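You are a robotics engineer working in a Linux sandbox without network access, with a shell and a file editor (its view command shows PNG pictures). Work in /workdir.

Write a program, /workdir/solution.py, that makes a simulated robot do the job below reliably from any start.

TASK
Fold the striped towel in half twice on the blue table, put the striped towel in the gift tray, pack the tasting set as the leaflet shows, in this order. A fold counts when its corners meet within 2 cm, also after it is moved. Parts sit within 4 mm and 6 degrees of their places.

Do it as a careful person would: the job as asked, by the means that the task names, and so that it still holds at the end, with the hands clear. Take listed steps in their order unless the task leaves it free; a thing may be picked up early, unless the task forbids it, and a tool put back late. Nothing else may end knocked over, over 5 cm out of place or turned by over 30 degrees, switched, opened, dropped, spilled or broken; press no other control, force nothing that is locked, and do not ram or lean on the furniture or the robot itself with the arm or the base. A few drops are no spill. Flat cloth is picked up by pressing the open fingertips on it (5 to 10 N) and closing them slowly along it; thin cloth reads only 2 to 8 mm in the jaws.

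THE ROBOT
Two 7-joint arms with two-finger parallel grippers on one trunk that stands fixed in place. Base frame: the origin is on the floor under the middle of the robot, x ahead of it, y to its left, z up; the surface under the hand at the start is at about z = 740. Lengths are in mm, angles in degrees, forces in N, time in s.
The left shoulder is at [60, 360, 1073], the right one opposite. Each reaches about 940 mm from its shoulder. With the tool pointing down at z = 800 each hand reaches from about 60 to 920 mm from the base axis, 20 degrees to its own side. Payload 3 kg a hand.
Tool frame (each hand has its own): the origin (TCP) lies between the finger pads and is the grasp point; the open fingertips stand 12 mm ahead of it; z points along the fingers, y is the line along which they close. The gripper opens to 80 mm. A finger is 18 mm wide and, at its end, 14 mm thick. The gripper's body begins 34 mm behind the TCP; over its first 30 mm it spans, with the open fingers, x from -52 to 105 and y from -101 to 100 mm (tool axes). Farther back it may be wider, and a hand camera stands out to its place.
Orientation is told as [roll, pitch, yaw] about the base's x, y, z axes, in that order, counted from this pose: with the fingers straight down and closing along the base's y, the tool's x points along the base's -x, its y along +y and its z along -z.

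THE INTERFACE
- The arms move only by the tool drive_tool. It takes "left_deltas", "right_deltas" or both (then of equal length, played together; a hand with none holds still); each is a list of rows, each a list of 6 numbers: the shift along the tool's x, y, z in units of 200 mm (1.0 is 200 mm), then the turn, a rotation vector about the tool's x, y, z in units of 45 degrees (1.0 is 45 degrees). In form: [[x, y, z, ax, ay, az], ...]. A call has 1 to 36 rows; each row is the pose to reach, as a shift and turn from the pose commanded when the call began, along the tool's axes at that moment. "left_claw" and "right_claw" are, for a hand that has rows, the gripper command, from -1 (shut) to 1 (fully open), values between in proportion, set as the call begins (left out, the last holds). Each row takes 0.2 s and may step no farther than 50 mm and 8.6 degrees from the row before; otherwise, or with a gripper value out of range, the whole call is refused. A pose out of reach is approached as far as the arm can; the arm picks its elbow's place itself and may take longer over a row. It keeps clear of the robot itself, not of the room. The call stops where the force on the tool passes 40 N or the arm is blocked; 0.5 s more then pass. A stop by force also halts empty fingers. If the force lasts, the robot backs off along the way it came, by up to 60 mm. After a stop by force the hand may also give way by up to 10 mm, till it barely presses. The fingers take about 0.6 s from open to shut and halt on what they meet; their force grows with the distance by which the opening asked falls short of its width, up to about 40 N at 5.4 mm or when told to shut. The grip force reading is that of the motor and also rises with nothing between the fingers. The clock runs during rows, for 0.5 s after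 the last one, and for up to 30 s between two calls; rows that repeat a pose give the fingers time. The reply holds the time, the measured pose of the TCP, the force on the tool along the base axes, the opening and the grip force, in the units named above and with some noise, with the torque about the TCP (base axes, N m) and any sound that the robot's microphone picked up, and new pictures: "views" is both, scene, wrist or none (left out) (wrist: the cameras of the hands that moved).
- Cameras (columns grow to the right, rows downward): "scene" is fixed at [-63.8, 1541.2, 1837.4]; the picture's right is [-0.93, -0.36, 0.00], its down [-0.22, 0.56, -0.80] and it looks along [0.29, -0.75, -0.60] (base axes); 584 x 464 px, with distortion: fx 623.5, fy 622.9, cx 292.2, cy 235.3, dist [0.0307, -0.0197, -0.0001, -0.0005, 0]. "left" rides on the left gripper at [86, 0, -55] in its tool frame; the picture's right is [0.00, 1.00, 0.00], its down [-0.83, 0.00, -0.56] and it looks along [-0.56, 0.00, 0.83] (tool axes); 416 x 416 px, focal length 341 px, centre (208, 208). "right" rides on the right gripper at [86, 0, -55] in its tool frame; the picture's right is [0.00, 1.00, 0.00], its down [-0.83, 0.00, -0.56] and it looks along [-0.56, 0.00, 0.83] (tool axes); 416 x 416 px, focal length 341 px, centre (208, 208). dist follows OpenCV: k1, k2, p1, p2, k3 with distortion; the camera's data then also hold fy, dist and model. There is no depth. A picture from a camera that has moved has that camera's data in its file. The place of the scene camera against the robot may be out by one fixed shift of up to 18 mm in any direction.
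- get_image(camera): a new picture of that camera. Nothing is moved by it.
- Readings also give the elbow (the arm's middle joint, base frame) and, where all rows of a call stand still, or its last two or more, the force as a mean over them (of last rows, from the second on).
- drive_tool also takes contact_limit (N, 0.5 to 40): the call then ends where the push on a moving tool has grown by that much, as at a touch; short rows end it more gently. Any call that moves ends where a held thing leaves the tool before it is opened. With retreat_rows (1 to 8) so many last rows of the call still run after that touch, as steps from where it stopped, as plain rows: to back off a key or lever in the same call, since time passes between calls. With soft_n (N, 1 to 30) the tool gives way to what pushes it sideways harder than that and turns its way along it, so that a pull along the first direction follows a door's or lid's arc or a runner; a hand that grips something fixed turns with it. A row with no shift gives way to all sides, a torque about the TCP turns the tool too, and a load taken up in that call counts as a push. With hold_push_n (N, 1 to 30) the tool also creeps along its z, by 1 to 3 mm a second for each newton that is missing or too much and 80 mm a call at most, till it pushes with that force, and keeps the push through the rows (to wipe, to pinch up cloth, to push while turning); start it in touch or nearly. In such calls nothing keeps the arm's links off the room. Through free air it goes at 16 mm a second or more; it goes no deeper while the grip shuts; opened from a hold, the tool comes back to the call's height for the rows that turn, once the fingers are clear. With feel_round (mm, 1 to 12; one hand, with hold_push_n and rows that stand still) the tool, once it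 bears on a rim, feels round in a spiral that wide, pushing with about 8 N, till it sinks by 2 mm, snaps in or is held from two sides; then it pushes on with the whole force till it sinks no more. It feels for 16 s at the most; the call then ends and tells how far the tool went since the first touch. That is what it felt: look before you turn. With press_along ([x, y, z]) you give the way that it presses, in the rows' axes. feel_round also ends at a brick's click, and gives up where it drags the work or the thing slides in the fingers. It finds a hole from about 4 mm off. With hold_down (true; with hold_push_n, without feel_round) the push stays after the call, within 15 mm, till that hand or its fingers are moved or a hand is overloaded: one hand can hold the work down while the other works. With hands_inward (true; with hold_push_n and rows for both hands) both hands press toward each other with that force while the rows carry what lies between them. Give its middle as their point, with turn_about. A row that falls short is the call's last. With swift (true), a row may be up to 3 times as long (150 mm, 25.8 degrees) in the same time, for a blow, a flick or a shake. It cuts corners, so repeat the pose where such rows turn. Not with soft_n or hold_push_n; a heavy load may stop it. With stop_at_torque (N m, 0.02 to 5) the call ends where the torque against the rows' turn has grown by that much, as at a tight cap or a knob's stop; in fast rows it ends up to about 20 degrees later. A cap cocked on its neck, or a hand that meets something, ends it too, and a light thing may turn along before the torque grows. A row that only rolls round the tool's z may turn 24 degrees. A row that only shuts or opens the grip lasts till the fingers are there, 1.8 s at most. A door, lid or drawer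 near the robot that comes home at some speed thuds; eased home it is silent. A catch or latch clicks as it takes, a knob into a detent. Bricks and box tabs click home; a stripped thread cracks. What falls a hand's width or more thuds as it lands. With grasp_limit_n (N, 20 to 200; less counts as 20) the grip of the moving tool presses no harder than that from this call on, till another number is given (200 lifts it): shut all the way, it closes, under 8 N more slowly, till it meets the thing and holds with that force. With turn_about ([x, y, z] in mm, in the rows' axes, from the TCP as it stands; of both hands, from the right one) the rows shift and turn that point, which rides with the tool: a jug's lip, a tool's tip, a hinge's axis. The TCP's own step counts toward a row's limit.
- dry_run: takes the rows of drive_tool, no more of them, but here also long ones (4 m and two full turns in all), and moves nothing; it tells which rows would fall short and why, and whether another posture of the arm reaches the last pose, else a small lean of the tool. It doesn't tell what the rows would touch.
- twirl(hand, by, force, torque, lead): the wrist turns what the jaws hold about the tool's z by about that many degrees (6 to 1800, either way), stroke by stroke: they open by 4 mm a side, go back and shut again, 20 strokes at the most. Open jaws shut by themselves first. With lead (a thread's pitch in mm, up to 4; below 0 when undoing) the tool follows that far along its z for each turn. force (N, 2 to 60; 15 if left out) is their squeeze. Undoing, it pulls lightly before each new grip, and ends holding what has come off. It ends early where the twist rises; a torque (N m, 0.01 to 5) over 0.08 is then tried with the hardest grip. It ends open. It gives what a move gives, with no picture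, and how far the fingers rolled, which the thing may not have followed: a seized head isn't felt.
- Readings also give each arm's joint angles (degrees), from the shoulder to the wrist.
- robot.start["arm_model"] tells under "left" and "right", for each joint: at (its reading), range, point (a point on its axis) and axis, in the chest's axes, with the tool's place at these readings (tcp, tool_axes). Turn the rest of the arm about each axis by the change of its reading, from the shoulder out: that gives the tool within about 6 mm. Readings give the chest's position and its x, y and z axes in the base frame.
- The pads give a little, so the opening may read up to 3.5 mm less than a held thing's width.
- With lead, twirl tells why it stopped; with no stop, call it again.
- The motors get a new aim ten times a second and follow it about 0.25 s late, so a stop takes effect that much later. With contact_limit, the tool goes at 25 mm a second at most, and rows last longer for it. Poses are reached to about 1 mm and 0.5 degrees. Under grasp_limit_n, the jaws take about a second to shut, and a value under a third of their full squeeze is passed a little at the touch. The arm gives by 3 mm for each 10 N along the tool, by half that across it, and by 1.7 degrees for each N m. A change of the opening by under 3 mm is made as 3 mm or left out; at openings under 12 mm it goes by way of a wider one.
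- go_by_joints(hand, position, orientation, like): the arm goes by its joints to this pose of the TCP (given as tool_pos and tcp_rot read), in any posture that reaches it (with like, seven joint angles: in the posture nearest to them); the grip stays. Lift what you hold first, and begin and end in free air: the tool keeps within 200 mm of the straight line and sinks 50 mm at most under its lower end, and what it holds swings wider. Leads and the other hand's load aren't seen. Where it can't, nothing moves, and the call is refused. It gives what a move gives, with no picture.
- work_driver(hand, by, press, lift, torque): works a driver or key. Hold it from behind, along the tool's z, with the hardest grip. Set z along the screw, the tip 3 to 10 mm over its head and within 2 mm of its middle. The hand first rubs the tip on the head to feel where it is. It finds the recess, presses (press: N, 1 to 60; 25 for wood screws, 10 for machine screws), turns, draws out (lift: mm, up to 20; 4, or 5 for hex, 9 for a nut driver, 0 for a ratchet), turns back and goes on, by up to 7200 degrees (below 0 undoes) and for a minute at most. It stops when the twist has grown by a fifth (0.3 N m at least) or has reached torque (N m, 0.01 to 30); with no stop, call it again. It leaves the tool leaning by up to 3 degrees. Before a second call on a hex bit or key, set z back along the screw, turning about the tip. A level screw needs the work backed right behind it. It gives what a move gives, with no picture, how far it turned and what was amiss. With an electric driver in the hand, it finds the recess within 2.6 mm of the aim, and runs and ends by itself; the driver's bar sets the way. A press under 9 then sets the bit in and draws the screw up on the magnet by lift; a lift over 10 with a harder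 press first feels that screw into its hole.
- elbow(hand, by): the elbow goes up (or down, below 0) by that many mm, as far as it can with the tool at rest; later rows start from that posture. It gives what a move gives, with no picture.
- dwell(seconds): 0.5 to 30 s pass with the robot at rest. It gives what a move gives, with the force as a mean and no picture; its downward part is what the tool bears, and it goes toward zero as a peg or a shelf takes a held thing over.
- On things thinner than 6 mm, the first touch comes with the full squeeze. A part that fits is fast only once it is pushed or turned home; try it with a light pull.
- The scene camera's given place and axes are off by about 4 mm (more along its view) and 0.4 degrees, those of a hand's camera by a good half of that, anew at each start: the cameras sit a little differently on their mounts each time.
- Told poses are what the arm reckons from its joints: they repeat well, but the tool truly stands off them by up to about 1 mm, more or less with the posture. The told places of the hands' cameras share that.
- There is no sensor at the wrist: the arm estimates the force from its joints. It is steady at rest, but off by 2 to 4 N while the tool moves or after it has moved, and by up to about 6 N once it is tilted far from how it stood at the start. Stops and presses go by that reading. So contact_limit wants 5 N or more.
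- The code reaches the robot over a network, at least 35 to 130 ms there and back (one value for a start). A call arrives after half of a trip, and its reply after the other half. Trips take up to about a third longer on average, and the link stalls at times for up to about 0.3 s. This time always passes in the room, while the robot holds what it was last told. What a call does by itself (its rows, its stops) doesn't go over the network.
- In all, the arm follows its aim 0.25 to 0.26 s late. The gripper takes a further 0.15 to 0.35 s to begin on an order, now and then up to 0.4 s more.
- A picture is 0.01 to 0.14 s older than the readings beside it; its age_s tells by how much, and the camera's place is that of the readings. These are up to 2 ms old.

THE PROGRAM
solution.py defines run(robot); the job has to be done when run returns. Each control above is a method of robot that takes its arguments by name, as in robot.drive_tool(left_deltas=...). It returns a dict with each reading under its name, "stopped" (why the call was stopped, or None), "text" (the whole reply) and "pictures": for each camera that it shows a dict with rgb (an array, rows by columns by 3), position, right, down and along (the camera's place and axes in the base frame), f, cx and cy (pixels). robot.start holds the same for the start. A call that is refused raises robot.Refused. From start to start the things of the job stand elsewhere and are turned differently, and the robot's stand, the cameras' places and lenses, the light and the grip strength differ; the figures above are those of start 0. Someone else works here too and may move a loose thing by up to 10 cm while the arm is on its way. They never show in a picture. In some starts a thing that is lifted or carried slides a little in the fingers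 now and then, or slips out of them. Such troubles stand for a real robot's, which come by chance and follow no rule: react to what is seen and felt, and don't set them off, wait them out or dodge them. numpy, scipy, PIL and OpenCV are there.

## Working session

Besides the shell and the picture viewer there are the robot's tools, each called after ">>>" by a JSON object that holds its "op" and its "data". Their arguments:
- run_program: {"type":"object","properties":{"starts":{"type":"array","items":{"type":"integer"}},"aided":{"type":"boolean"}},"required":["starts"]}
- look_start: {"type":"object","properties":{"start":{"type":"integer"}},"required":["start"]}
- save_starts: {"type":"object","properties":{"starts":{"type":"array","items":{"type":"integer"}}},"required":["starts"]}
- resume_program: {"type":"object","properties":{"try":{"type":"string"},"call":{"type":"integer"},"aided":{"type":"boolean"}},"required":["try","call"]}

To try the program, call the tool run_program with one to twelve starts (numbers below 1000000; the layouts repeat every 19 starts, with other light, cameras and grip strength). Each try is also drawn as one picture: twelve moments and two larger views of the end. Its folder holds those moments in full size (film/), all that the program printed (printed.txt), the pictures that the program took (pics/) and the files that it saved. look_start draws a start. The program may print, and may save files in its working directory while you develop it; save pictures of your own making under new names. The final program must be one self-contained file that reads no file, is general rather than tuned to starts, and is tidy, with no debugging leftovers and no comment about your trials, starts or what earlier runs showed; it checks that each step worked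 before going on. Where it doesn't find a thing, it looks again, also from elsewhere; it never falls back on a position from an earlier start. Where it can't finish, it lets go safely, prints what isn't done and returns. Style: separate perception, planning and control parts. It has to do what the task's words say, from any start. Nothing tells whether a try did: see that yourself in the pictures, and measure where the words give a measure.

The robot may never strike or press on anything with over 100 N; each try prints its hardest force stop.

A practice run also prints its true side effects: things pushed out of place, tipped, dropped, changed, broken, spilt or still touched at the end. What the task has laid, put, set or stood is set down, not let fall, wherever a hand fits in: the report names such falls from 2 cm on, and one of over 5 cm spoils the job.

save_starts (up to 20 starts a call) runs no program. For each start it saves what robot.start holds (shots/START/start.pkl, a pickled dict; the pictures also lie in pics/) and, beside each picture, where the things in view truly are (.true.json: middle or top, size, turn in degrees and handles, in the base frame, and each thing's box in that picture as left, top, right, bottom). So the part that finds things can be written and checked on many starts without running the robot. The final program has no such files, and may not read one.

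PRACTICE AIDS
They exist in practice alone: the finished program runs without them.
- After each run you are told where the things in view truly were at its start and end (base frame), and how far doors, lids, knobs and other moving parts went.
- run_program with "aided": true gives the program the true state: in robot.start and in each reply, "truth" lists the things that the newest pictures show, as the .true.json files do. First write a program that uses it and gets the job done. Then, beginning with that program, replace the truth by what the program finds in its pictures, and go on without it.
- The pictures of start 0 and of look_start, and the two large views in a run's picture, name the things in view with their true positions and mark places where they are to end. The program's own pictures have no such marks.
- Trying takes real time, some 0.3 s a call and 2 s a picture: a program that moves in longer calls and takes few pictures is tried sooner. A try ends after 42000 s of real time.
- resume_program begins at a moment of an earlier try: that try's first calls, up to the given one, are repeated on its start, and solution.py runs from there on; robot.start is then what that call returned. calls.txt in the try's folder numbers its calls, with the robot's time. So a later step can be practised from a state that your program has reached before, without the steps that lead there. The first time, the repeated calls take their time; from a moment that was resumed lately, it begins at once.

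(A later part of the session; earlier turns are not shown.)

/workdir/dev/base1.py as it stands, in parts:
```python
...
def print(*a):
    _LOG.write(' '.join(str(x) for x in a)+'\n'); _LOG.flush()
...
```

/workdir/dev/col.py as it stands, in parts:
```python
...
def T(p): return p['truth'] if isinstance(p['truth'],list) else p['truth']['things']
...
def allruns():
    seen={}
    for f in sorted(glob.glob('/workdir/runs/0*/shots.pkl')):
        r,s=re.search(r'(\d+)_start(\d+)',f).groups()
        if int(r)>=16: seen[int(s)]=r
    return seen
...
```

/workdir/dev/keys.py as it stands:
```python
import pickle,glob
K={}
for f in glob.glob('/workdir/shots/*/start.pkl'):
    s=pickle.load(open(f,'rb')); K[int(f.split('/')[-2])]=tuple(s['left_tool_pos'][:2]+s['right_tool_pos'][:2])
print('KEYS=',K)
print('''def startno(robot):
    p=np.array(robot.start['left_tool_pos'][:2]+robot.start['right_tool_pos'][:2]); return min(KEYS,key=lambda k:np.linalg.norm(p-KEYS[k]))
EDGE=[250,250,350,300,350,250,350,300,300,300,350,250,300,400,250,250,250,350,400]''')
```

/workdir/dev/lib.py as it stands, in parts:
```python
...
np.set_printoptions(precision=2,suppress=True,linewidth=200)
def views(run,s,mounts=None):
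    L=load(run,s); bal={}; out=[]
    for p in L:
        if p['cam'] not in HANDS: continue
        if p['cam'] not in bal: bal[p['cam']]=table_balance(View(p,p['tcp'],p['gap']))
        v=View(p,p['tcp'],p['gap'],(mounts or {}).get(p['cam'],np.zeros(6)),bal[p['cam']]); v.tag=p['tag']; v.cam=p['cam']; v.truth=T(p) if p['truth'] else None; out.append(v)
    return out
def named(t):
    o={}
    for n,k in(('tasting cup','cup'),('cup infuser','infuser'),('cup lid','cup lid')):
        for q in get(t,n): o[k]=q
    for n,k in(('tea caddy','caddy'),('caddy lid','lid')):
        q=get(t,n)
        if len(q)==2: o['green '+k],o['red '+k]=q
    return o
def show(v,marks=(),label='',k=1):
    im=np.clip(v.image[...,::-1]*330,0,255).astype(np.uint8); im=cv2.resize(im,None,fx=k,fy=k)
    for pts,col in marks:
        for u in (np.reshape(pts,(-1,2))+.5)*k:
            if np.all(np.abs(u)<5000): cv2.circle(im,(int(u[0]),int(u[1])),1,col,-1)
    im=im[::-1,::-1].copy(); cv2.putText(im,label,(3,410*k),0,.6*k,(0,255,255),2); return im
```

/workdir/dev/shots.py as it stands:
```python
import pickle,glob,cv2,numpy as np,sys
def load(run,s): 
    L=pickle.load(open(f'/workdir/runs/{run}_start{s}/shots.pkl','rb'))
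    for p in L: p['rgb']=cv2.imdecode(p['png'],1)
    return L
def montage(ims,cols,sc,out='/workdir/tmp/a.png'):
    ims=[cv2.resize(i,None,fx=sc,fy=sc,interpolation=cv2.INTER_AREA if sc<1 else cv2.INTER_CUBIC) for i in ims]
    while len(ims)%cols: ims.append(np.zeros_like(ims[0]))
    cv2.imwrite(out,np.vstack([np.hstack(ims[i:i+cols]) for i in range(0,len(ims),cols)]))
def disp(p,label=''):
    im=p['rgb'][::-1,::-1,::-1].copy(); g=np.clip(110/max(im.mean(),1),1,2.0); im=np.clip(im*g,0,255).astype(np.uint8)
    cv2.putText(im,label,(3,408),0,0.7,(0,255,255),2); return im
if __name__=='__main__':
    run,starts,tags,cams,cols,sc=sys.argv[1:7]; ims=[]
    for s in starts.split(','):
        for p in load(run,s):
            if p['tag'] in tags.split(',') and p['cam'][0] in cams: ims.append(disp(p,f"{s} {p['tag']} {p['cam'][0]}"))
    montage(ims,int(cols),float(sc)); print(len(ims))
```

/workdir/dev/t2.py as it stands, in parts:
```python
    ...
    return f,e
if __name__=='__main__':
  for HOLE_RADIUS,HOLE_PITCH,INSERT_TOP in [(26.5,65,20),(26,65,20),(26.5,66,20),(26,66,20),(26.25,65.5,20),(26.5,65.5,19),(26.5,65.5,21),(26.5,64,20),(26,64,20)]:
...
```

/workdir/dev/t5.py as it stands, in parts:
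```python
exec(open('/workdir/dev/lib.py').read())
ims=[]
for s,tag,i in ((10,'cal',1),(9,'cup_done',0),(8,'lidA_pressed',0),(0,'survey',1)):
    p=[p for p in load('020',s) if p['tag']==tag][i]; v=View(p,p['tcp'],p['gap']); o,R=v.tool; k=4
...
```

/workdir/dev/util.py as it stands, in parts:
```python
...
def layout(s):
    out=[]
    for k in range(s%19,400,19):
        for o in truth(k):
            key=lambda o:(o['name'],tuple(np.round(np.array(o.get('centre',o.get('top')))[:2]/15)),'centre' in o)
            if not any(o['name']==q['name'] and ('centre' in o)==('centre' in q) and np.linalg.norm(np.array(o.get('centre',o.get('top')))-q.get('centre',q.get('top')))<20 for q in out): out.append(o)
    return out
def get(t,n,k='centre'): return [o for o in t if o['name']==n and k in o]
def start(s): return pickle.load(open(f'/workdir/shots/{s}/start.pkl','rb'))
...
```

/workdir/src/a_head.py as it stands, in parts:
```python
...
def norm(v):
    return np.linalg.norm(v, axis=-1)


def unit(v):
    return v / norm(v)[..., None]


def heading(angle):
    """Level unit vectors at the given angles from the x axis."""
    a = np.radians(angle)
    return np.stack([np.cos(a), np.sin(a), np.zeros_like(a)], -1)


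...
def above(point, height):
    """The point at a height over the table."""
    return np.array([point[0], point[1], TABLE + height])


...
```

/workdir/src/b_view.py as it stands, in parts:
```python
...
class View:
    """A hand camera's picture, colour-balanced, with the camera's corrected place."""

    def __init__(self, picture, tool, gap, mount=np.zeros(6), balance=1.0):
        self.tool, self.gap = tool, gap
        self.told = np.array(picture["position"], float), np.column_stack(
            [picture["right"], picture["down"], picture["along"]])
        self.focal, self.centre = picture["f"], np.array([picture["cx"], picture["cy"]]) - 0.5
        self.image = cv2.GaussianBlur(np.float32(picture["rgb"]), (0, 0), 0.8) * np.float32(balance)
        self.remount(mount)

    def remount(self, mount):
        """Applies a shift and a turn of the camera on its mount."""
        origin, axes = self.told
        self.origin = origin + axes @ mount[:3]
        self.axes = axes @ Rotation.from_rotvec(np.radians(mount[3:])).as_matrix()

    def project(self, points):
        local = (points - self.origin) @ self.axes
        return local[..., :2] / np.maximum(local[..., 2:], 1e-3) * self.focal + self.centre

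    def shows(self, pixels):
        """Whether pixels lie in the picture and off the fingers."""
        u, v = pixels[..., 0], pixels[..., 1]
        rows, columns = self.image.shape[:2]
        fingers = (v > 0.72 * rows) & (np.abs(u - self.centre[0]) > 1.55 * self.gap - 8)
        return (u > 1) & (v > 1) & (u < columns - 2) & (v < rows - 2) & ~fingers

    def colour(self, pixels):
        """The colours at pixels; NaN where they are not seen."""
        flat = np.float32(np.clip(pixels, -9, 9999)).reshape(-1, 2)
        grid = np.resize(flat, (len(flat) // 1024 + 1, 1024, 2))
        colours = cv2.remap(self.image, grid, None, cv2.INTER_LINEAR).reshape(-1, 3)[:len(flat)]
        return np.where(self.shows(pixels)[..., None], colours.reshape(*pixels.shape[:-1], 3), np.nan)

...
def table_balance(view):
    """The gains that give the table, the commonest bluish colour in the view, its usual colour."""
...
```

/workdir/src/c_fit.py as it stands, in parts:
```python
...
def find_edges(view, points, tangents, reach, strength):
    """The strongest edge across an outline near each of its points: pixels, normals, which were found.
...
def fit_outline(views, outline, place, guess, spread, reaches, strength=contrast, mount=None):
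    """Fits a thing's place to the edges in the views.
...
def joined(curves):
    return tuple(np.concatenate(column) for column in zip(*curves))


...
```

View /workdir/tmp/a.png

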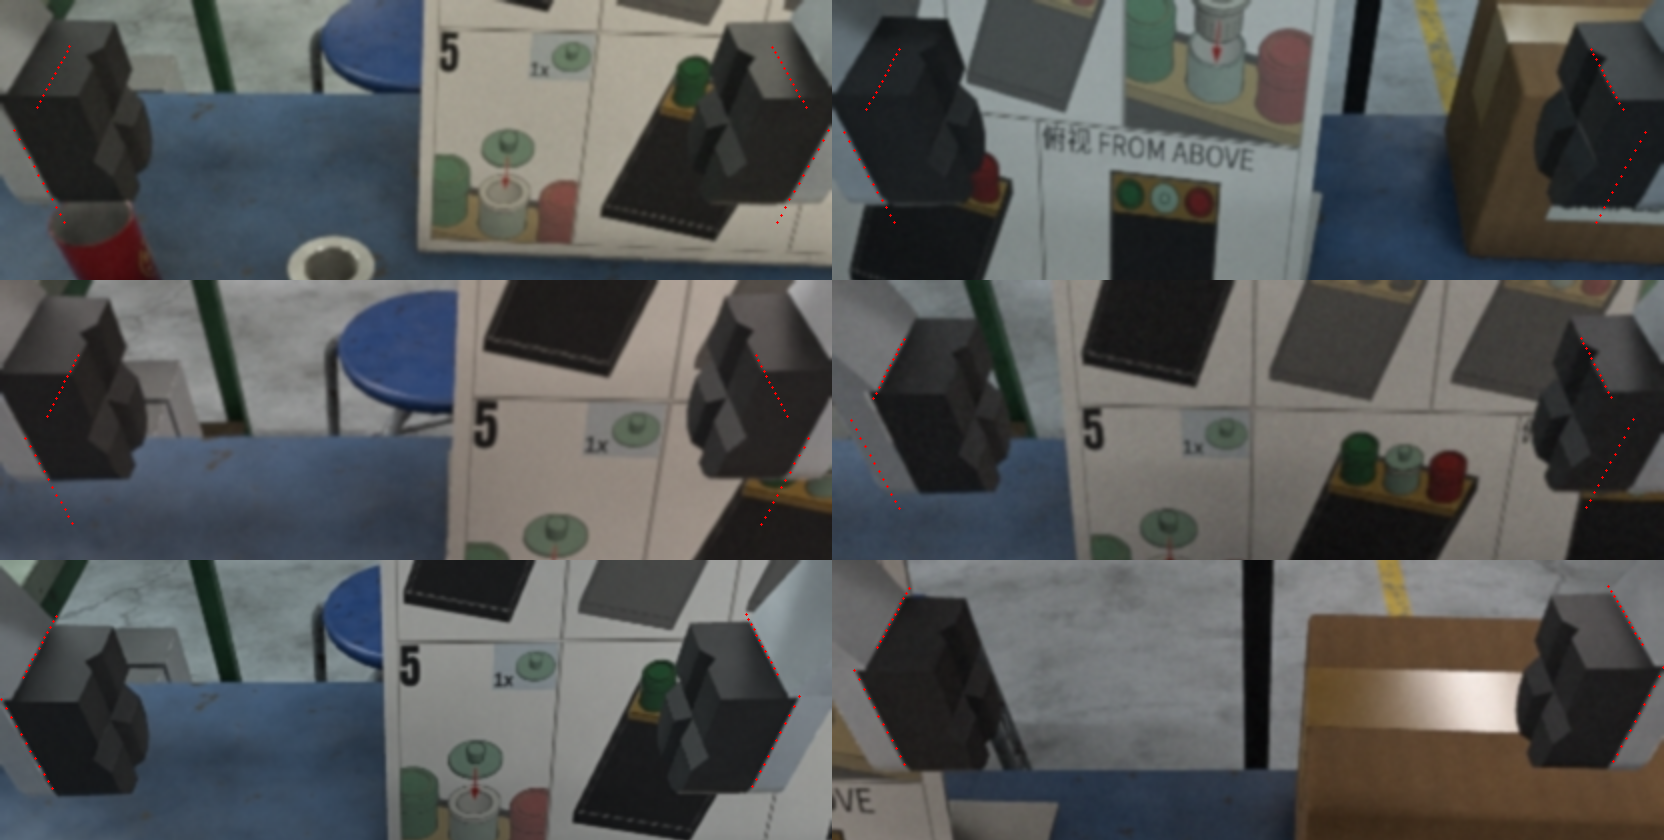

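```bash
cd /workdir; cat > dev/t6.py <<'E'
exec(open('/workdir/dev/lib.py').read())
import copy
from scipy.sparse import lil_matrix
def intool(v):
    w=copy.copy(v); p,R=v.tool; w.told=(R.T@(v.told[0]-p),R.T@v.told[1]); w.g=v.gap/2; w.gap=999; w.remount(np.zeros(6)); return w
def line(a,b,n=12):
    a,b=np.array(a,float),np.array(b,float); return np.linspace(a,b,n),np.tile(unit(b-a),(n,1))
def model(G,g):
    a,b,zt,zc=G; out=[]
    for sg in(1,-1):
        m=np.array([1,sg,1])
        for p,q in(((9,g+2,zc),(9,g+8,zc)),((9,g+a,8),(9,g+a,-5)),((7,g+b,zt),(-5,g+b,zt))):
            p,q=p*m,q*m
            out.append(line(p,q) if sg>0 else line(q,p))
    return joined(out)
BR=lambda pr:-np.diff(np.sqrt(pr.sum(-1)),axis=1)
def coarse(v,G):
    v.remount(np.zeros(6)); P,Tn=model(G,v.g)
    sh=np.stack(np.meshgrid(np.arange(-6,6.1,.5),np.arange(-6,6.1,.5),np.arange(-10,10.1,1)),-1).reshape(-1,3)
    al=unit(v.project(P+Tn)-v.project(P)); n=al[:,::-1]*[-1,1]
    px=v.project(P-(sh@v.axes.T)[:,None]); d=np.log(v.colour(px-2*n).sum(-1)+.05)-np.log(v.colour(px+2*n).sum(-1)+.05)
    return np.r_[sh[np.argmax(np.nan_to_num(d).clip(-.2,.5).mean(1))],0,0,0]
def fit(v,G):
    m=coarse(v,G); v.remount(m)
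    return fit_outline([v],lambda eye:model(G,v.g),lambda _:(np.zeros(3),np.eye(3)),[],[],(4,2),BR,m)
G=np.array([9.3,8,-7.,10.5])
if __name__=='__main__':
  D={}
  for r in('020','019','018'):
   for f in glob.glob(f'runs/{r}_start*/shots.pkl'):
    s=int(re.search(r'start(\d+)',f).group(1))
    for v in views(r,s):
        if v.tag.endswith(('_hover','_staged','_pressed')) and 38<v.gap<72 or v.tag in('f1up','edge'): D.setdefault((s,v.cam),[]).append(intool(v))
  D={k:v[::max(1,len(v)//4)][:5] for k,v in D.items()}; print(len(D),sum(map(len,D.values())))
  K=list(D)
  for it in range(2):
    F={k:[fit(v,G) for v in D[k]] for k in K}; sup=np.array([f.support for k in K for f in F[k]])
    med={k:np.median([f.values for f in F[k]],0) for k in K}; dev=np.array([f.values-med[k] for k in K for f in F[k]])
    print(G,np.percentile(sup,[0,10,50]),np.mean(list(med.values()),0),np.std(list(med.values()),0),np.percentile(np.abs(dev),[80,95,100],axis=0)[:,:3].ravel())
    M=[]
    for i,k in enumerate(K):
        for v in D[k]:
            v.remount(med[k]); px,n,kk,_=find_edges(v,*model(G,v.g),3,BR); M.append((v,i,px[kk],n[kk],kk))
    def res(x):
        out=[]
        for v,i,px,n,k in M:
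            v.remount(x[4+6*i:][:6]); e=((v.project(model(x[:4],v.g)[0][k])-px)*n).sum(1); out+=[e/np.sqrt(1+e**2)*2]
        return np.concatenate(out+[(x[4:].reshape(-1,6)/MOUNT_SPREAD).ravel()])
    N=sum(m[4].sum() for m in M); sp=lil_matrix((N+6*len(K),4+6*len(K))); r=0
    for m in M: n=m[4].sum(); i=m[1]; sp[r:r+n,:4]=1; sp[r:r+n,4+6*i:10+6*i]=1; r+=n
    for j in range(6*len(K)): sp[N+j,4+j]=1
    x=least_squares(res,np.concatenate([G]+[med[k] for k in K]),jac_sparsity=sp,tr_options=dict(atol=1e-12,btol=1e-12,maxiter=3000),max_nfev=15).x; G=x[:4]
  print(G,x[4:].reshape(-1,6).std(0))
  for s in(0,16,10,9,5,8,7,11,2,18,12): print(s,x[4+6*K.index((s,'right')):][:6])
E
time python dev/t6.py
```

```text
36 125
[ 9.3  8.  -7.  10.5] [0.46 0.63 0.67] [-0.17 -0.82 -2.    0.01  0.   -0.  ] [1.55 1.57 3.12 0.01 0.01 0.02] [0.76 1.11 1.17 2.53 2.07 4.27 4.87 3.85 9.  ]
[ 9.34  7.86 -5.85  9.98] [0.69 0.83 0.99] [-0.31 -0.27 -0.4   0.   -0.   -0.  ] [1.53 1.45 3.1  0.   0.01 0.02] [0.25 0.27 0.31 0.44 0.41 0.45 0.89 0.69 0.56]
[ 9.31  7.89 -5.38  9.95] [1.46 1.39 3.09 0.05 0.28 0.16]
0 [-1.39 -0.67 -1.26  0.1  -0.05  0.23]
16 [-2.01  0.26  6.32  0.08  0.18 -0.04]
10 [-0.97  0.66 -1.29  0.   -0.03 -0.1 ]
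9 [ 0.8  -0.72  6.61  0.02  0.3  -0.4 ]
5 [-2.43  2.78 -1.96 -0.01 -0.21  0.42]
8 [ 1.22  0.64  1.63 -0.03 -0.73 -0.01]
7 [-0.71 -1.16 -2.57  0.07  0.16 -0.12]
11 [-0.36  2.78  2.57 -0.02  0.3  -0.07]
2 [-0.32  1.79  2.79  0.06 -0.61  0.15]
18 [ 0.51 -0.17  3.57  0.08 -0.44  0.16]
12 [ 1.19 -1.22 -1.19  0.17 -0.65  0.06]
real	0m47.781s
user	0m47.019s
sys	0m2.115s
```

```bash
cd /workdir; python - <<'E'
s=open('src/b_view.py').read()
s=s.replace('''    def __init__(self, picture, tool, gap, mount=np.zeros(6), balance=1.0):
        self.tool, self.gap = tool, gap
        self.told = np.array(picture["position"], float), np.column_stack(
            [picture["right"], picture["down"], picture["along"]])
        self.focal, self.centre = picture["f"], np.array([picture["cx"], picture["cy"]]) - 0.5
        self.image = cv2.GaussianBlur(np.float32(picture["rgb"]), (0, 0), 0.8) * np.float32(balance)
        self.remount(mount)

    def remount(self, mount):
        """Applies a shift and a turn of the camera on its mount."""
        origin, axes = self.told
        self.origin = origin + axes @ mount[:3]
        self.axes = axes @ Rotation.from_rotvec(np.radians(mount[3:])).as_matrix()
''','''    def __init__(self, picture, tool, gap, mount=np.zeros(3), balance=1.0):
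        self.tool, self.gap = tool, gap
        self.origin = picture["position"] + tool[1] @ mount
        self.axes = np.column_stack([picture["right"], picture["down"], picture["along"]])
        self.focal, self.centre = picture["f"], np.array([picture["cx"], picture["cy"]]) - 0.5
        self.image = cv2.GaussianBlur(np.float32(picture["rgb"]), (0, 0), 0.8) * np.float32(balance)
''')
s=s.replace('''(np.abs(u - self.centre[0]) > 1.55 * self.gap - 8)''','''(np.abs(u - self.centre[0]) > 1.55 * self.gap - 10)''').replace("v > 0.72 * rows","v > 0.715 * rows")
open('src/b_view.py','w').write(s)
E
cat > src/c_fit.py <<'E'


# ---------------------------------------------------------------- fitting outlines to edges

Fit = namedtuple("Fit", "values support")


def contrast(profiles):
    """Strength of any change of colour along profiles."""
    return norm(np.diff(np.sqrt(profiles), axis=1))


def brightening(profiles):
    return np.diff(np.sqrt(profiles.sum(-1)), axis=1)


def find_edges(view, points, tangents, reach, strength):
    """The strongest edge across an outline near each of its points: pixels, normals, which were found and seen.

    An outline runs anticlockwise as the camera sees it; profiles run from its inside outward.
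    """
    pixels = view.project(points)
    normals = unit(view.project(points + tangents) - pixels)[:, ::-1] * [-1, 1]
    steps = np.arange(-reach - 1, reach + 1.1, 0.5)
    profiles = view.colour(pixels[:, None] + steps[:, None] * normals[:, None])
    seen = ~np.isnan(profiles).any((1, 2))
    middles = steps[:-1] + 0.25
    slopes = cv2.GaussianBlur(np.nan_to_num(strength(profiles)), (5, 1), 1.0)
    peak = np.argmax(slopes * np.exp(-0.5 * (middles / reach) ** 2), 1).clip(1, len(middles) - 2)
    before, at, after = (slopes[np.arange(len(peak)), peak + k] for k in (-1, 0, 1))
    offsets = middles[peak] + (0.25 * (after - before) / np.maximum(2 * at - before - after, 1e-9)).clip(-0.5, 0.5)
    return pixels + offsets[:, None] * normals, normals, seen & (at > 0.007) & (np.abs(offsets) < reach), seen


def fit_outline(views, outline, guess, spread, reaches, strength=contrast):
    """Fits the values that place a thing to the edges in the views, searching ever nearer to its outline.

    outline(values, view) gives its points, their tangents and which of them that view should show.
    """
    values = np.array(guess, float)

    def misses(trial):
        return np.concatenate([((view.project(outline(trial, view)[0][used]) - pixels) * normals).sum(1)
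                               for view, used, pixels, normals in matches])

    def cost(trial):
        errors = misses(trial)
        return np.r_[errors / np.sqrt(1 + (errors / soft) ** 2) / 2, (trial - guess) / spread]

    for reach in reaches:
        matches, sought, soft = [], 0, max(reach / 4, 0.7)
        for view in views:
            points, tangents, shown = outline(values, view)
            pixels, normals, found, seen = find_edges(view, points, tangents, reach, strength)
            used = found & shown
            matches.append((view, used, pixels[used], normals[used]))
            sought += (seen & shown).sum()
        values = least_squares(cost, values, method="lm").x
    return Fit(values, (np.abs(misses(values)) < 1.3).sum() / max(sought, 0.3 * shown.sum(), 1))


def ring(radius, height, step=5.0):
    angles = np.arange(0, 360, step)
    return heading(angles) * radius + Z * height, heading(angles + 90)


def line(start, end, count):
    return np.linspace(start, end, count), np.tile(unit(np.subtract(end, start)), (count, 1))


def joined(curves):
    return tuple(np.concatenate(column) for column in zip(*curves))


# ---------------------------------------------------------------- the camera's place on the hand

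PAD_EDGES = np.array([[(9, 8, 10), (9, 2, 10)], [(9, 9.3, -5), (9, 9.3, 8)], [(-5, 7.9, -5.4), (7, 7.9, -5.4)]], float)


def pad_outline(mount, view):
    """The edges of the two dark finger pads as a camera that is off by the mount would see them."""
    edges = PAD_EDGES + Y * view.gap / 2
    points, tangents = joined(line(*ends, 12) for ends in np.concatenate([edges, edges[:, ::-1] * [1, -1, 1]]))
    position, rotation = view.tool
    return position + (points - mount[..., None, :]) @ rotation.T, tangents @ rotation.T, np.full(len(points), True)


def find_mount(view):
    """How far the camera sits from its told place, along the tool's axes, from where it sees the pads."""
    view.skips_fingers = False
    points, tangents, _ = pad_outline(np.zeros(3), view)
    normals = unit(view.project(points + tangents) - view.project(points))[:, ::-1] * [-1, 1]
    across, along = np.arange(-7, 7.1, 0.5), np.arange(-11, 11.1, 1.0)
    shifts = np.stack(np.meshgrid(across, across, along), -1).reshape(-1, 3) @ view.axes.T @ view.tool[1]
    pixels = view.project(pad_outline(shifts, view)[0])
    outside, inside = (np.log(view.colour(pixels + side * normals).sum(-1) + 0.05) for side in (2, -2))
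    best = shifts[np.argmax(np.nan_to_num(outside - inside).clip(-0.2, 0.5).mean(1))]
    return fit_outline([view], pad_outline, best, [3.0] * 3, (4, 2), brightening)
E
python - <<'E'
s=open('/workdir/src/b_view.py').read()
s=s.replace("self.tool, self.gap = tool, gap","self.tool, self.gap, self.skips_fingers = tool, gap, True").replace("& ~fingers","& ~(fingers & self.skips_fingers)")
open('/workdir/src/b_view.py','w').write(s)
s=open('/workdir/dev/lib.py').read()
a=s.index('def views'); b=s.index('def named')
s=s[:a]+'''import pickle
try: MOUNTS=pickle.load(open('/workdir/tmp/mounts.pkl','rb'))
except Exception: MOUNTS={}
def views(run,s,raw=False):
    L=load(run,s); bal={}; out=[]
    for p in L:
        if p['cam'] not in HANDS: continue
        if p['cam'] not in bal: bal[p['cam']]=table_balance(View(p,p['tcp'],p['gap']))
        v=View(p,p['tcp'],p['gap'],np.zeros(3) if raw else MOUNTS.get((s,p['cam']),np.zeros(3)),bal[p['cam']]); v.tag=p['tag']; v.cam=p['cam']; v.truth=T(p) if p['truth'] else None; out.append(v)
    return out
def runsof(r): return sorted(int(re.search(r'start(\\d+)',f).group(1)) for f in glob.glob(f'/workdir/runs/{r}_start*/shots.pkl'))
'''+s[b:]
open('/workdir/dev/lib.py','w').write(s)
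E
cat > src/d_tray.py <<'E'


# ---------------------------------------------------------------- the tray

HOLE_RADIUS, HOLE_PITCH, INSERT_TOP, TRAY_FLOOR = 26.0, 65.4, 21.0, 5.0


def gilding(profiles):
    """Strength of the rise of the insert's gold along profiles."""
    return np.diff(profiles @ np.array([0.6, 0.4, -0.7]), axis=1)


def hole_outline(values, view):
    """The rim of a hole at x and y, but for where a thin strip of its wall blurs it."""
    points, tangents = ring(HOLE_RADIUS, INSERT_TOP)
    points = points + above(values, 0)
    rays = points - view.origin
    wall = (unit(rays) * np.cross(tangents, Z)).sum(1) * (INSERT_TOP - TRAY_FLOOR)
    return points, tangents, (wall < 0.3) | (wall > 0.011 * norm(rays))


def insert_outline(values, view):
    """The three holes, from the middle one's x and y and the direction of their row."""
    return joined(hole_outline(values[:2] + heading(values[2])[:2] * k * HOLE_PITCH, view) for k in (-1, 0, 1))
E
cat > dev/t7.py <<'E'
exec(open('/workdir/dev/lib.py').read())
D={}
for r in('020','019','018','017','016'):
  for s in runsof(r):
    for v in views(r,s,True):
        if (v.tag.endswith(('_hover','_staged','_pressed')) and 38<v.gap<72 or v.tag in('f1up','edge')) and len(D.get((s,v.cam),[]))<5: D.setdefault((s,v.cam),[]).append((v.gap,find_mount(v)))
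MOUNTS={k:np.median([f.values for g,f in d],0) for k,d in D.items()}; pickle.dump(MOUNTS,open('tmp/mounts.pkl','wb'))
A=np.array([np.r_[g,f.values-MOUNTS[k],f.support] for k,d in D.items() if len(d)>3 for g,f in d])
for lo,hi in((38,45),(45,60),(60,72)):
    B=A[(A[:,0]>lo)&(A[:,0]<hi)]; print(len(B),B.mean(0),B.std(0),B[:,4].min())
print(len(MOUNTS),np.mean(list(MOUNTS.values()),0))
for s in (0,16,10,9,5,8,7,11,2,18,12):
    t=get(layout(s),'gift tray')[0]; c=np.array(t['centre'])+heading(t['yaw']+90)*126; g=np.r_[c[:2],t['yaw']]
    V=[v for v in views('020',s) if v.tag=='cal']; F=[fit_outline([v],insert_outline,g,[50,50,20],(8,4,2),gilding) for v in V]
    P=np.array([f.values for f in F]); print(s,(P-P.mean(0))[:,:2].ravel(),(P.mean(0)-g),[round(f.support,2) for f in F],np.mean([((p-P.mean(0))*[1,1,0])@v.tool[1] for p,v in zip(P,V)],0)[:2])
E
time python dev/t7.py
```

```text
1 [40.6   0.33 -0.33 -0.45  0.99] [0. 0. 0. 0. 0.] 0.9861111111111112
1 [50.4  -0.19 -0.36  0.15  0.99] [0. 0. 0. 0. 0.] 0.9861111111111112
118 [69.62  0.01 -0.01  0.01  0.96] [1.16 0.29 0.21 0.17 0.08] 0.5277777777777778
36 [ 0.08 -0.32  0.18]
0 [ 1.14  0.15 -0.13 -0.26 -1.01  0.12] [-0.45 -2.5   0.51] [np.float64(1.0), np.float64(1.0), np.float64(1.0)] [ 0.24 -0.76]
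16 [ 1.53 -0.36 -0.55 -0.56 -0.98  0.92] [-0.64  0.8   0.52] [np.float64(1.0), np.float64(1.0), np.float64(1.0)] [ 0.81 -0.82]
10 [-0.45  0.76 -0.36 -0.54  0.81 -0.21] [-2.11  1.13  0.2 ] [np.float64(1.0), np.float64(1.0), np.float64(1.0)] [ 0.65 -0.34]
9 [ 0.59 -1.54 -1.1  -0.06  0.51  1.6 ] [-0.07  0.86 -0.  ] [np.float64(1.0), np.float64(1.0), np.float64(1.0)] [1.32 0.12]
5 [-0.58 -0.23  0.42 -0.91  0.16  1.14] [ 1.24  0.06 -0.07] [np.float64(0.97), np.float64(1.0), np.float64(1.0)] [ 0.65 -0.46]
8 [ 1.07  1.69 -2.3  -0.8   1.23 -0.89] [ 0.48 -0.32 -0.19] [np.float64(1.0), np.float64(1.0), np.float64(1.0)] [0.8  1.43]
7 [-1.14  0.54 -0.05 -0.82  1.18  0.28] [ 0.5  -0.06 -0.29] [np.float64(0.99), np.float64(1.0), np.float64(0.97)] [1.01 0.05]
11 [-0.2  -1.13  0.2   1.13] [-1.08 -0.2   0.29] [np.float64(1.0), np.float64(1.0)] [0.77 0.13]
2 [ 0.16 -0.67 -0.62  0.16  0.46  0.51] [ 0.48 -0.51  0.37] [np.float64(1.0), np.float64(1.0), np.float64(1.0)] [0.57 0.1 ]
18 [ 1.    0.23 -0.22 -0.71 -0.79  0.48] [-0.64 -1.08  0.26] [np.float64(1.0), np.float64(1.0), np.float64(1.0)] [ 0.42 -0.7 ]
12 [-0.21 -0.67  0.21  0.67] [ 1.06  0.76 -0.06] [np.float64(0.99), np.float64(1.0)] [ 0.44 -0.21]
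real	0m37.860s
user	0m37.045s
sys	0m2.044s
```

```bash
cd /workdir; cat > dev/t3.py <<'E'
exec(open('/workdir/dev/lib.py').read())
S=(0,16,10,9,5,8,7,2,18,12,11); V={}
for s in S:
    A=views('020',s); V[s]=[v for v in A if v.tag=='cal']+[v for v in A if v.tag in('cup_aim','cup_over') and s!=11]
    for v in V[s]: v.o0,v.a0=v.origin,v.axes
def setcam(v,bias,rot):
    p,R=v.tool; Q=R@Rotation.from_rotvec(np.radians(rot)).as_matrix()@R.T; v.origin=p+Q@(v.o0+R@bias-p); v.axes=Q@v.a0
def setG(G):
    global HOLE_RADIUS,HOLE_PITCH,INSERT_TOP; HOLE_RADIUS,HOLE_PITCH,INSERT_TOP=G[:3]
G=np.array([26,65.4,21,0,0,0.]); F={}
for s in S:
    t=get(layout(s),'gift tray')[0]; c=np.array(t['centre'])+heading(t['yaw']+90)*126
    F[s]=np.r_[fit_outline(V[s][:3],insert_outline,np.r_[c[:2],t['yaw']],[50,50,20],(8,4,2),gilding).values,0,0,0]
for it in range(3):
    M=[]
    for s in S:
        for v in V[s]:
            setcam(v,G[3:],F[s][3:]); P,Tn,sh=insert_outline(F[s],v); px,n,f,_=find_edges(v,P,Tn,5 if it==0 else 3,gilding); k=f&sh
            if v.tag!='cal': k&=px[:,1]<(175 if v.tag=='cup_aim' else 150)
            M.append((s,v,k,px[k],n[k]))
    def res(x,raw=False):
        setG(x); out=[]
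        for j,(s,v,k,px,n) in enumerate(M):
            f=x[6+6*S.index(s):][:6]; setcam(v,x[3:6],f[3:])
            e=((v.project(insert_outline(f,v)[0][k]+x[6+6*len(S)+3*j:][:3])-px)*n).sum(1); out.append(e if raw else e/np.sqrt(1+(e/.7)**2))
        if raw: return out
        return np.concatenate(out+[x[6+6*i+3:][:3]/.25 for i in range(len(S))]+[x[6+6*len(S):]/.3])
    x=least_squares(res,np.concatenate([G]+[F[s] for s in S]+[np.zeros(3*len(M))]),method='lm').x
    G=x[:6]; F={s:x[6+6*i:][:6] for i,s in enumerate(S)}; setG(G)
    print(G,np.median(np.abs(np.concatenate(res(x,True)))),x[6+6*len(S):].reshape(-1,3).std(0))
A=np.array([F[s][3:] for s in S]); print(A.T); print(A.mean(0),A.std(0))
O=x[6+6*len(S):].reshape(-1,3)
for tag in('cal','cup_aim','cup_over'):
    B=np.array([o@m[1].tool[1] for o,m in zip(O,M) if m[1].tag==tag]); print(tag,B.mean(0),B.std(0))
E
time python dev/t3.py
```

```text
[26.02 65.5  20.45 -0.66  0.2  -0.46] 0.15775780869263167 [0.26 0.21 0.2 ]
[26.09 65.62 20.41 -0.39  0.22 -0.8 ] 0.15433190139280023 [0.22 0.19 0.17]
[26.09 65.64 20.28 -0.39  0.22 -0.71] 0.15217487467686985 [0.22 0.21 0.17]
[[-0.18 -0.21 -0.09  0.16 -0.05  0.37  0.09  0.07 -0.16 -0.09  0.09]
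 [ 0.21  0.01  0.08 -0.14  0.08 -0.19 -0.03  0.11  0.13  0.12 -0.16]
 [-0.27 -0.05  0.08 -0.02 -0.08  0.01  0.01  0.05 -0.09  0.27  0.03]]
[ 0.    0.02 -0.  ] [0.17 0.13 0.13]
cal [0.   0.   0.02] [0.17 0.19 0.19]
cup_aim [-0.14 -0.02 -0.06] [0.21 0.13 0.07]
cup_over [0.14 0.01 0.  ] [0.3  0.29 0.11]
real	5m31.511s
user	5m31.323s
sys	0m0.348s
```

```bash
cd /workdir; sed -i 's/= 26.0, 65.4, 21.0, 5.0/= 26.1, 65.6, 20.2, 5.0/' src/d_tray.py
python - <<'E'
s=open('/workdir/src/c_fit.py').read()
s=s.replace("PAD_EDGES = np.array([[(9, 8, 10), (9, 2, 10)], [(9, 9.3, -5), (9, 9.3, 8)], [(-5, 7.9, -5.4), (7, 7.9, -5.4)]], float)","PAD_EDGES = np.array([[(8.6, 8.0, 9.3), (8.6, 2.0, 9.3)],\n                      [(8.6, 9.3, -5.5), (8.6, 9.3, 7.5)],\n                      [(-5.0, 7.9, -6.1), (7.0, 7.9, -6.1)]])")
open('/workdir/src/c_fit.py','w').write(s)
import pickle,numpy as np
M=pickle.load(open('/workdir/tmp/mounts.pkl','rb')); pickle.dump({k:v+[-.4,0,-.7] for k,v in M.items()},open('/workdir/tmp/mounts.pkl','wb'))
E
cat > dev/t8.py <<'E'
exec(open('/workdir/dev/lib.py').read())
best={}
for r in ('020','019'):
 for s in runsof(r):
  for v in views(r,s):
    for o in v.truth:
        if 'size' in o and o['size'][0]<60 and 'tilt' in o and o['tilt']>25:
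            c=np.array(o['centre'],float); u=v.project(c); d=norm(c-v.origin)
            if v.shows(u) and (u>40).all() and (u<376).all() and ((c-v.origin)@v.axes[:,2]>0):
                k=(r,s,o['name'],round(o['tilt'],-1))
                if k not in best or d<best[k][0]: best[k]=(d,v,u,o)
ims=[]
for k,(d,v,u,o) in best.items():
    print(k,round(d),v.tag,o['centre'],o['tilt'],o['foot_top_z']); w=45/d*341
    im=cv2.getRectSubPix(np.clip(v.image[...,::-1]*330,0,255).astype(np.uint8),(int(2*w),int(2*w)),tuple(map(float,u))); ims.append(cv2.resize(im,(220,220))[::-1,::-1])
montage(ims,6,1)
E
python dev/t8.py
```

```text
('020', 0, 'tea caddy', 60) 108 clid_over [388.0, -414.0, 780.0] 65 [739.0, 820.0]
('020', 0, 'cup infuser', 40) 158 clid_aim [378.0, -337.0, 805.0] 36 [771.0, 839.0]
('020', 0, 'caddy lid', 70) 247 end [387.0, -441.0, 792.0] 68 [762.0, 822.0]
('020', 2, 'tea caddy', 30) 190 lidB_done [433.0, -230.0, 785.0] 34 [740.0, 830.0]
('020', 2, 'tea caddy', 60) 196 lidB_pressed [429.0, -216.0, 780.0] 63 [735.0, 826.0]
('020', 2, 'caddy lid', 180) 259 lidB_pressed [403.0, -150.0, 749.0] 179 [740.0, 759.0]
('020', 5, 'caddy lid', 30) 164 lidB_pressed [486.0, -237.0, 812.0] 26 [787.0, 836.0]
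('020', 5, 'cup infuser', 80) 213 inf_aim [415.0, -87.0, 764.0] 78 [725.0, 803.0]
('020', 7, 'tea caddy', 60) 159 lidB_over [593.0, -297.0, 780.0] 64 [739.0, 820.0]
('020', 7, 'caddy lid', 180) 194 lidA_pressed [376.0, -293.0, 749.0] 180 [740.0, 758.0]
('020', 7, 'caddy lid', 60) 169 lidB_done [561.0, -297.0, 786.0] 56 [749.0, 822.0]
('020', 7, 'cup infuser', 60) 159 clid_over [515.0, -290.0, 771.0] 56 [729.0, 813.0]
('020', 7, 'caddy lid', 130) 168 clid_over [540.0, -295.0, 786.0] 126 [750.0, 822.0]
('020', 9, 'caddy lid', 30) 155 lidA_pressed [703.0, -291.0, 812.0] 27 [788.0, 835.0]
('020', 10, 'caddy lid', 180) 75 clid_over [707.0, -248.0, 818.0] 180 [809.0, 827.0]
('020', 12, 'tea caddy', 60) 127 lidB_over [386.0, -571.0, 780.0] 64 [734.0, 826.0]
('020', 12, 'caddy lid', 90) 199 lidB_done [424.0, -561.0, 786.0] 92 [754.0, 818.0]
('020', 12, 'caddy lid', 80) 105 clid_over [418.0, -564.0, 785.0] 85 [752.0, 819.0]
('020', 13, 'tea caddy', 30) 204 lidA_done [829.0, -535.0, 784.0] 29 [739.0, 829.0]
('020', 13, 'tea caddy', 70) 173 lidA_pressed [821.0, -536.0, 777.0] 73 [734.0, 820.0]
('020', 13, 'caddy lid', 180) 204 lidA_pressed [750.0, -514.0, 754.0] 180 [745.0, 763.0]
('020', 13, 'cup infuser', 30) 114 inf_over [795.0, -599.0, 826.0] 27 [791.0, 861.0]
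('020', 13, 'caddy lid', 30) 104 inf_over [784.0, -636.0, 812.0] 27 [788.0, 836.0]
('020', 13, 'cup infuser', 50) 158 clid_aim [803.0, -590.0, 806.0] 50 [764.0, 849.0]
('020', 13, 'caddy lid', 90) 116 clid_over [775.0, -621.0, 785.0] 89 [752.0, 818.0]
('020', 18, 'caddy lid', 30) 67 clid_over [577.0, -411.0, 817.0] 29 [794.0, 839.0]
('020', 18, 'caddy lid', 180) 194 clid_over [599.0, -284.0, 754.0] 180 [745.0, 763.0]
('019', 5, 'caddy lid', 170) 314 f1hang [364.0, 174.0, 752.0] 173 [740.0, 765.0]
('019', 5, 'caddy lid', 180) 221 edge [312.0, 73.0, 749.0] 180 [740.0, 758.0]
```

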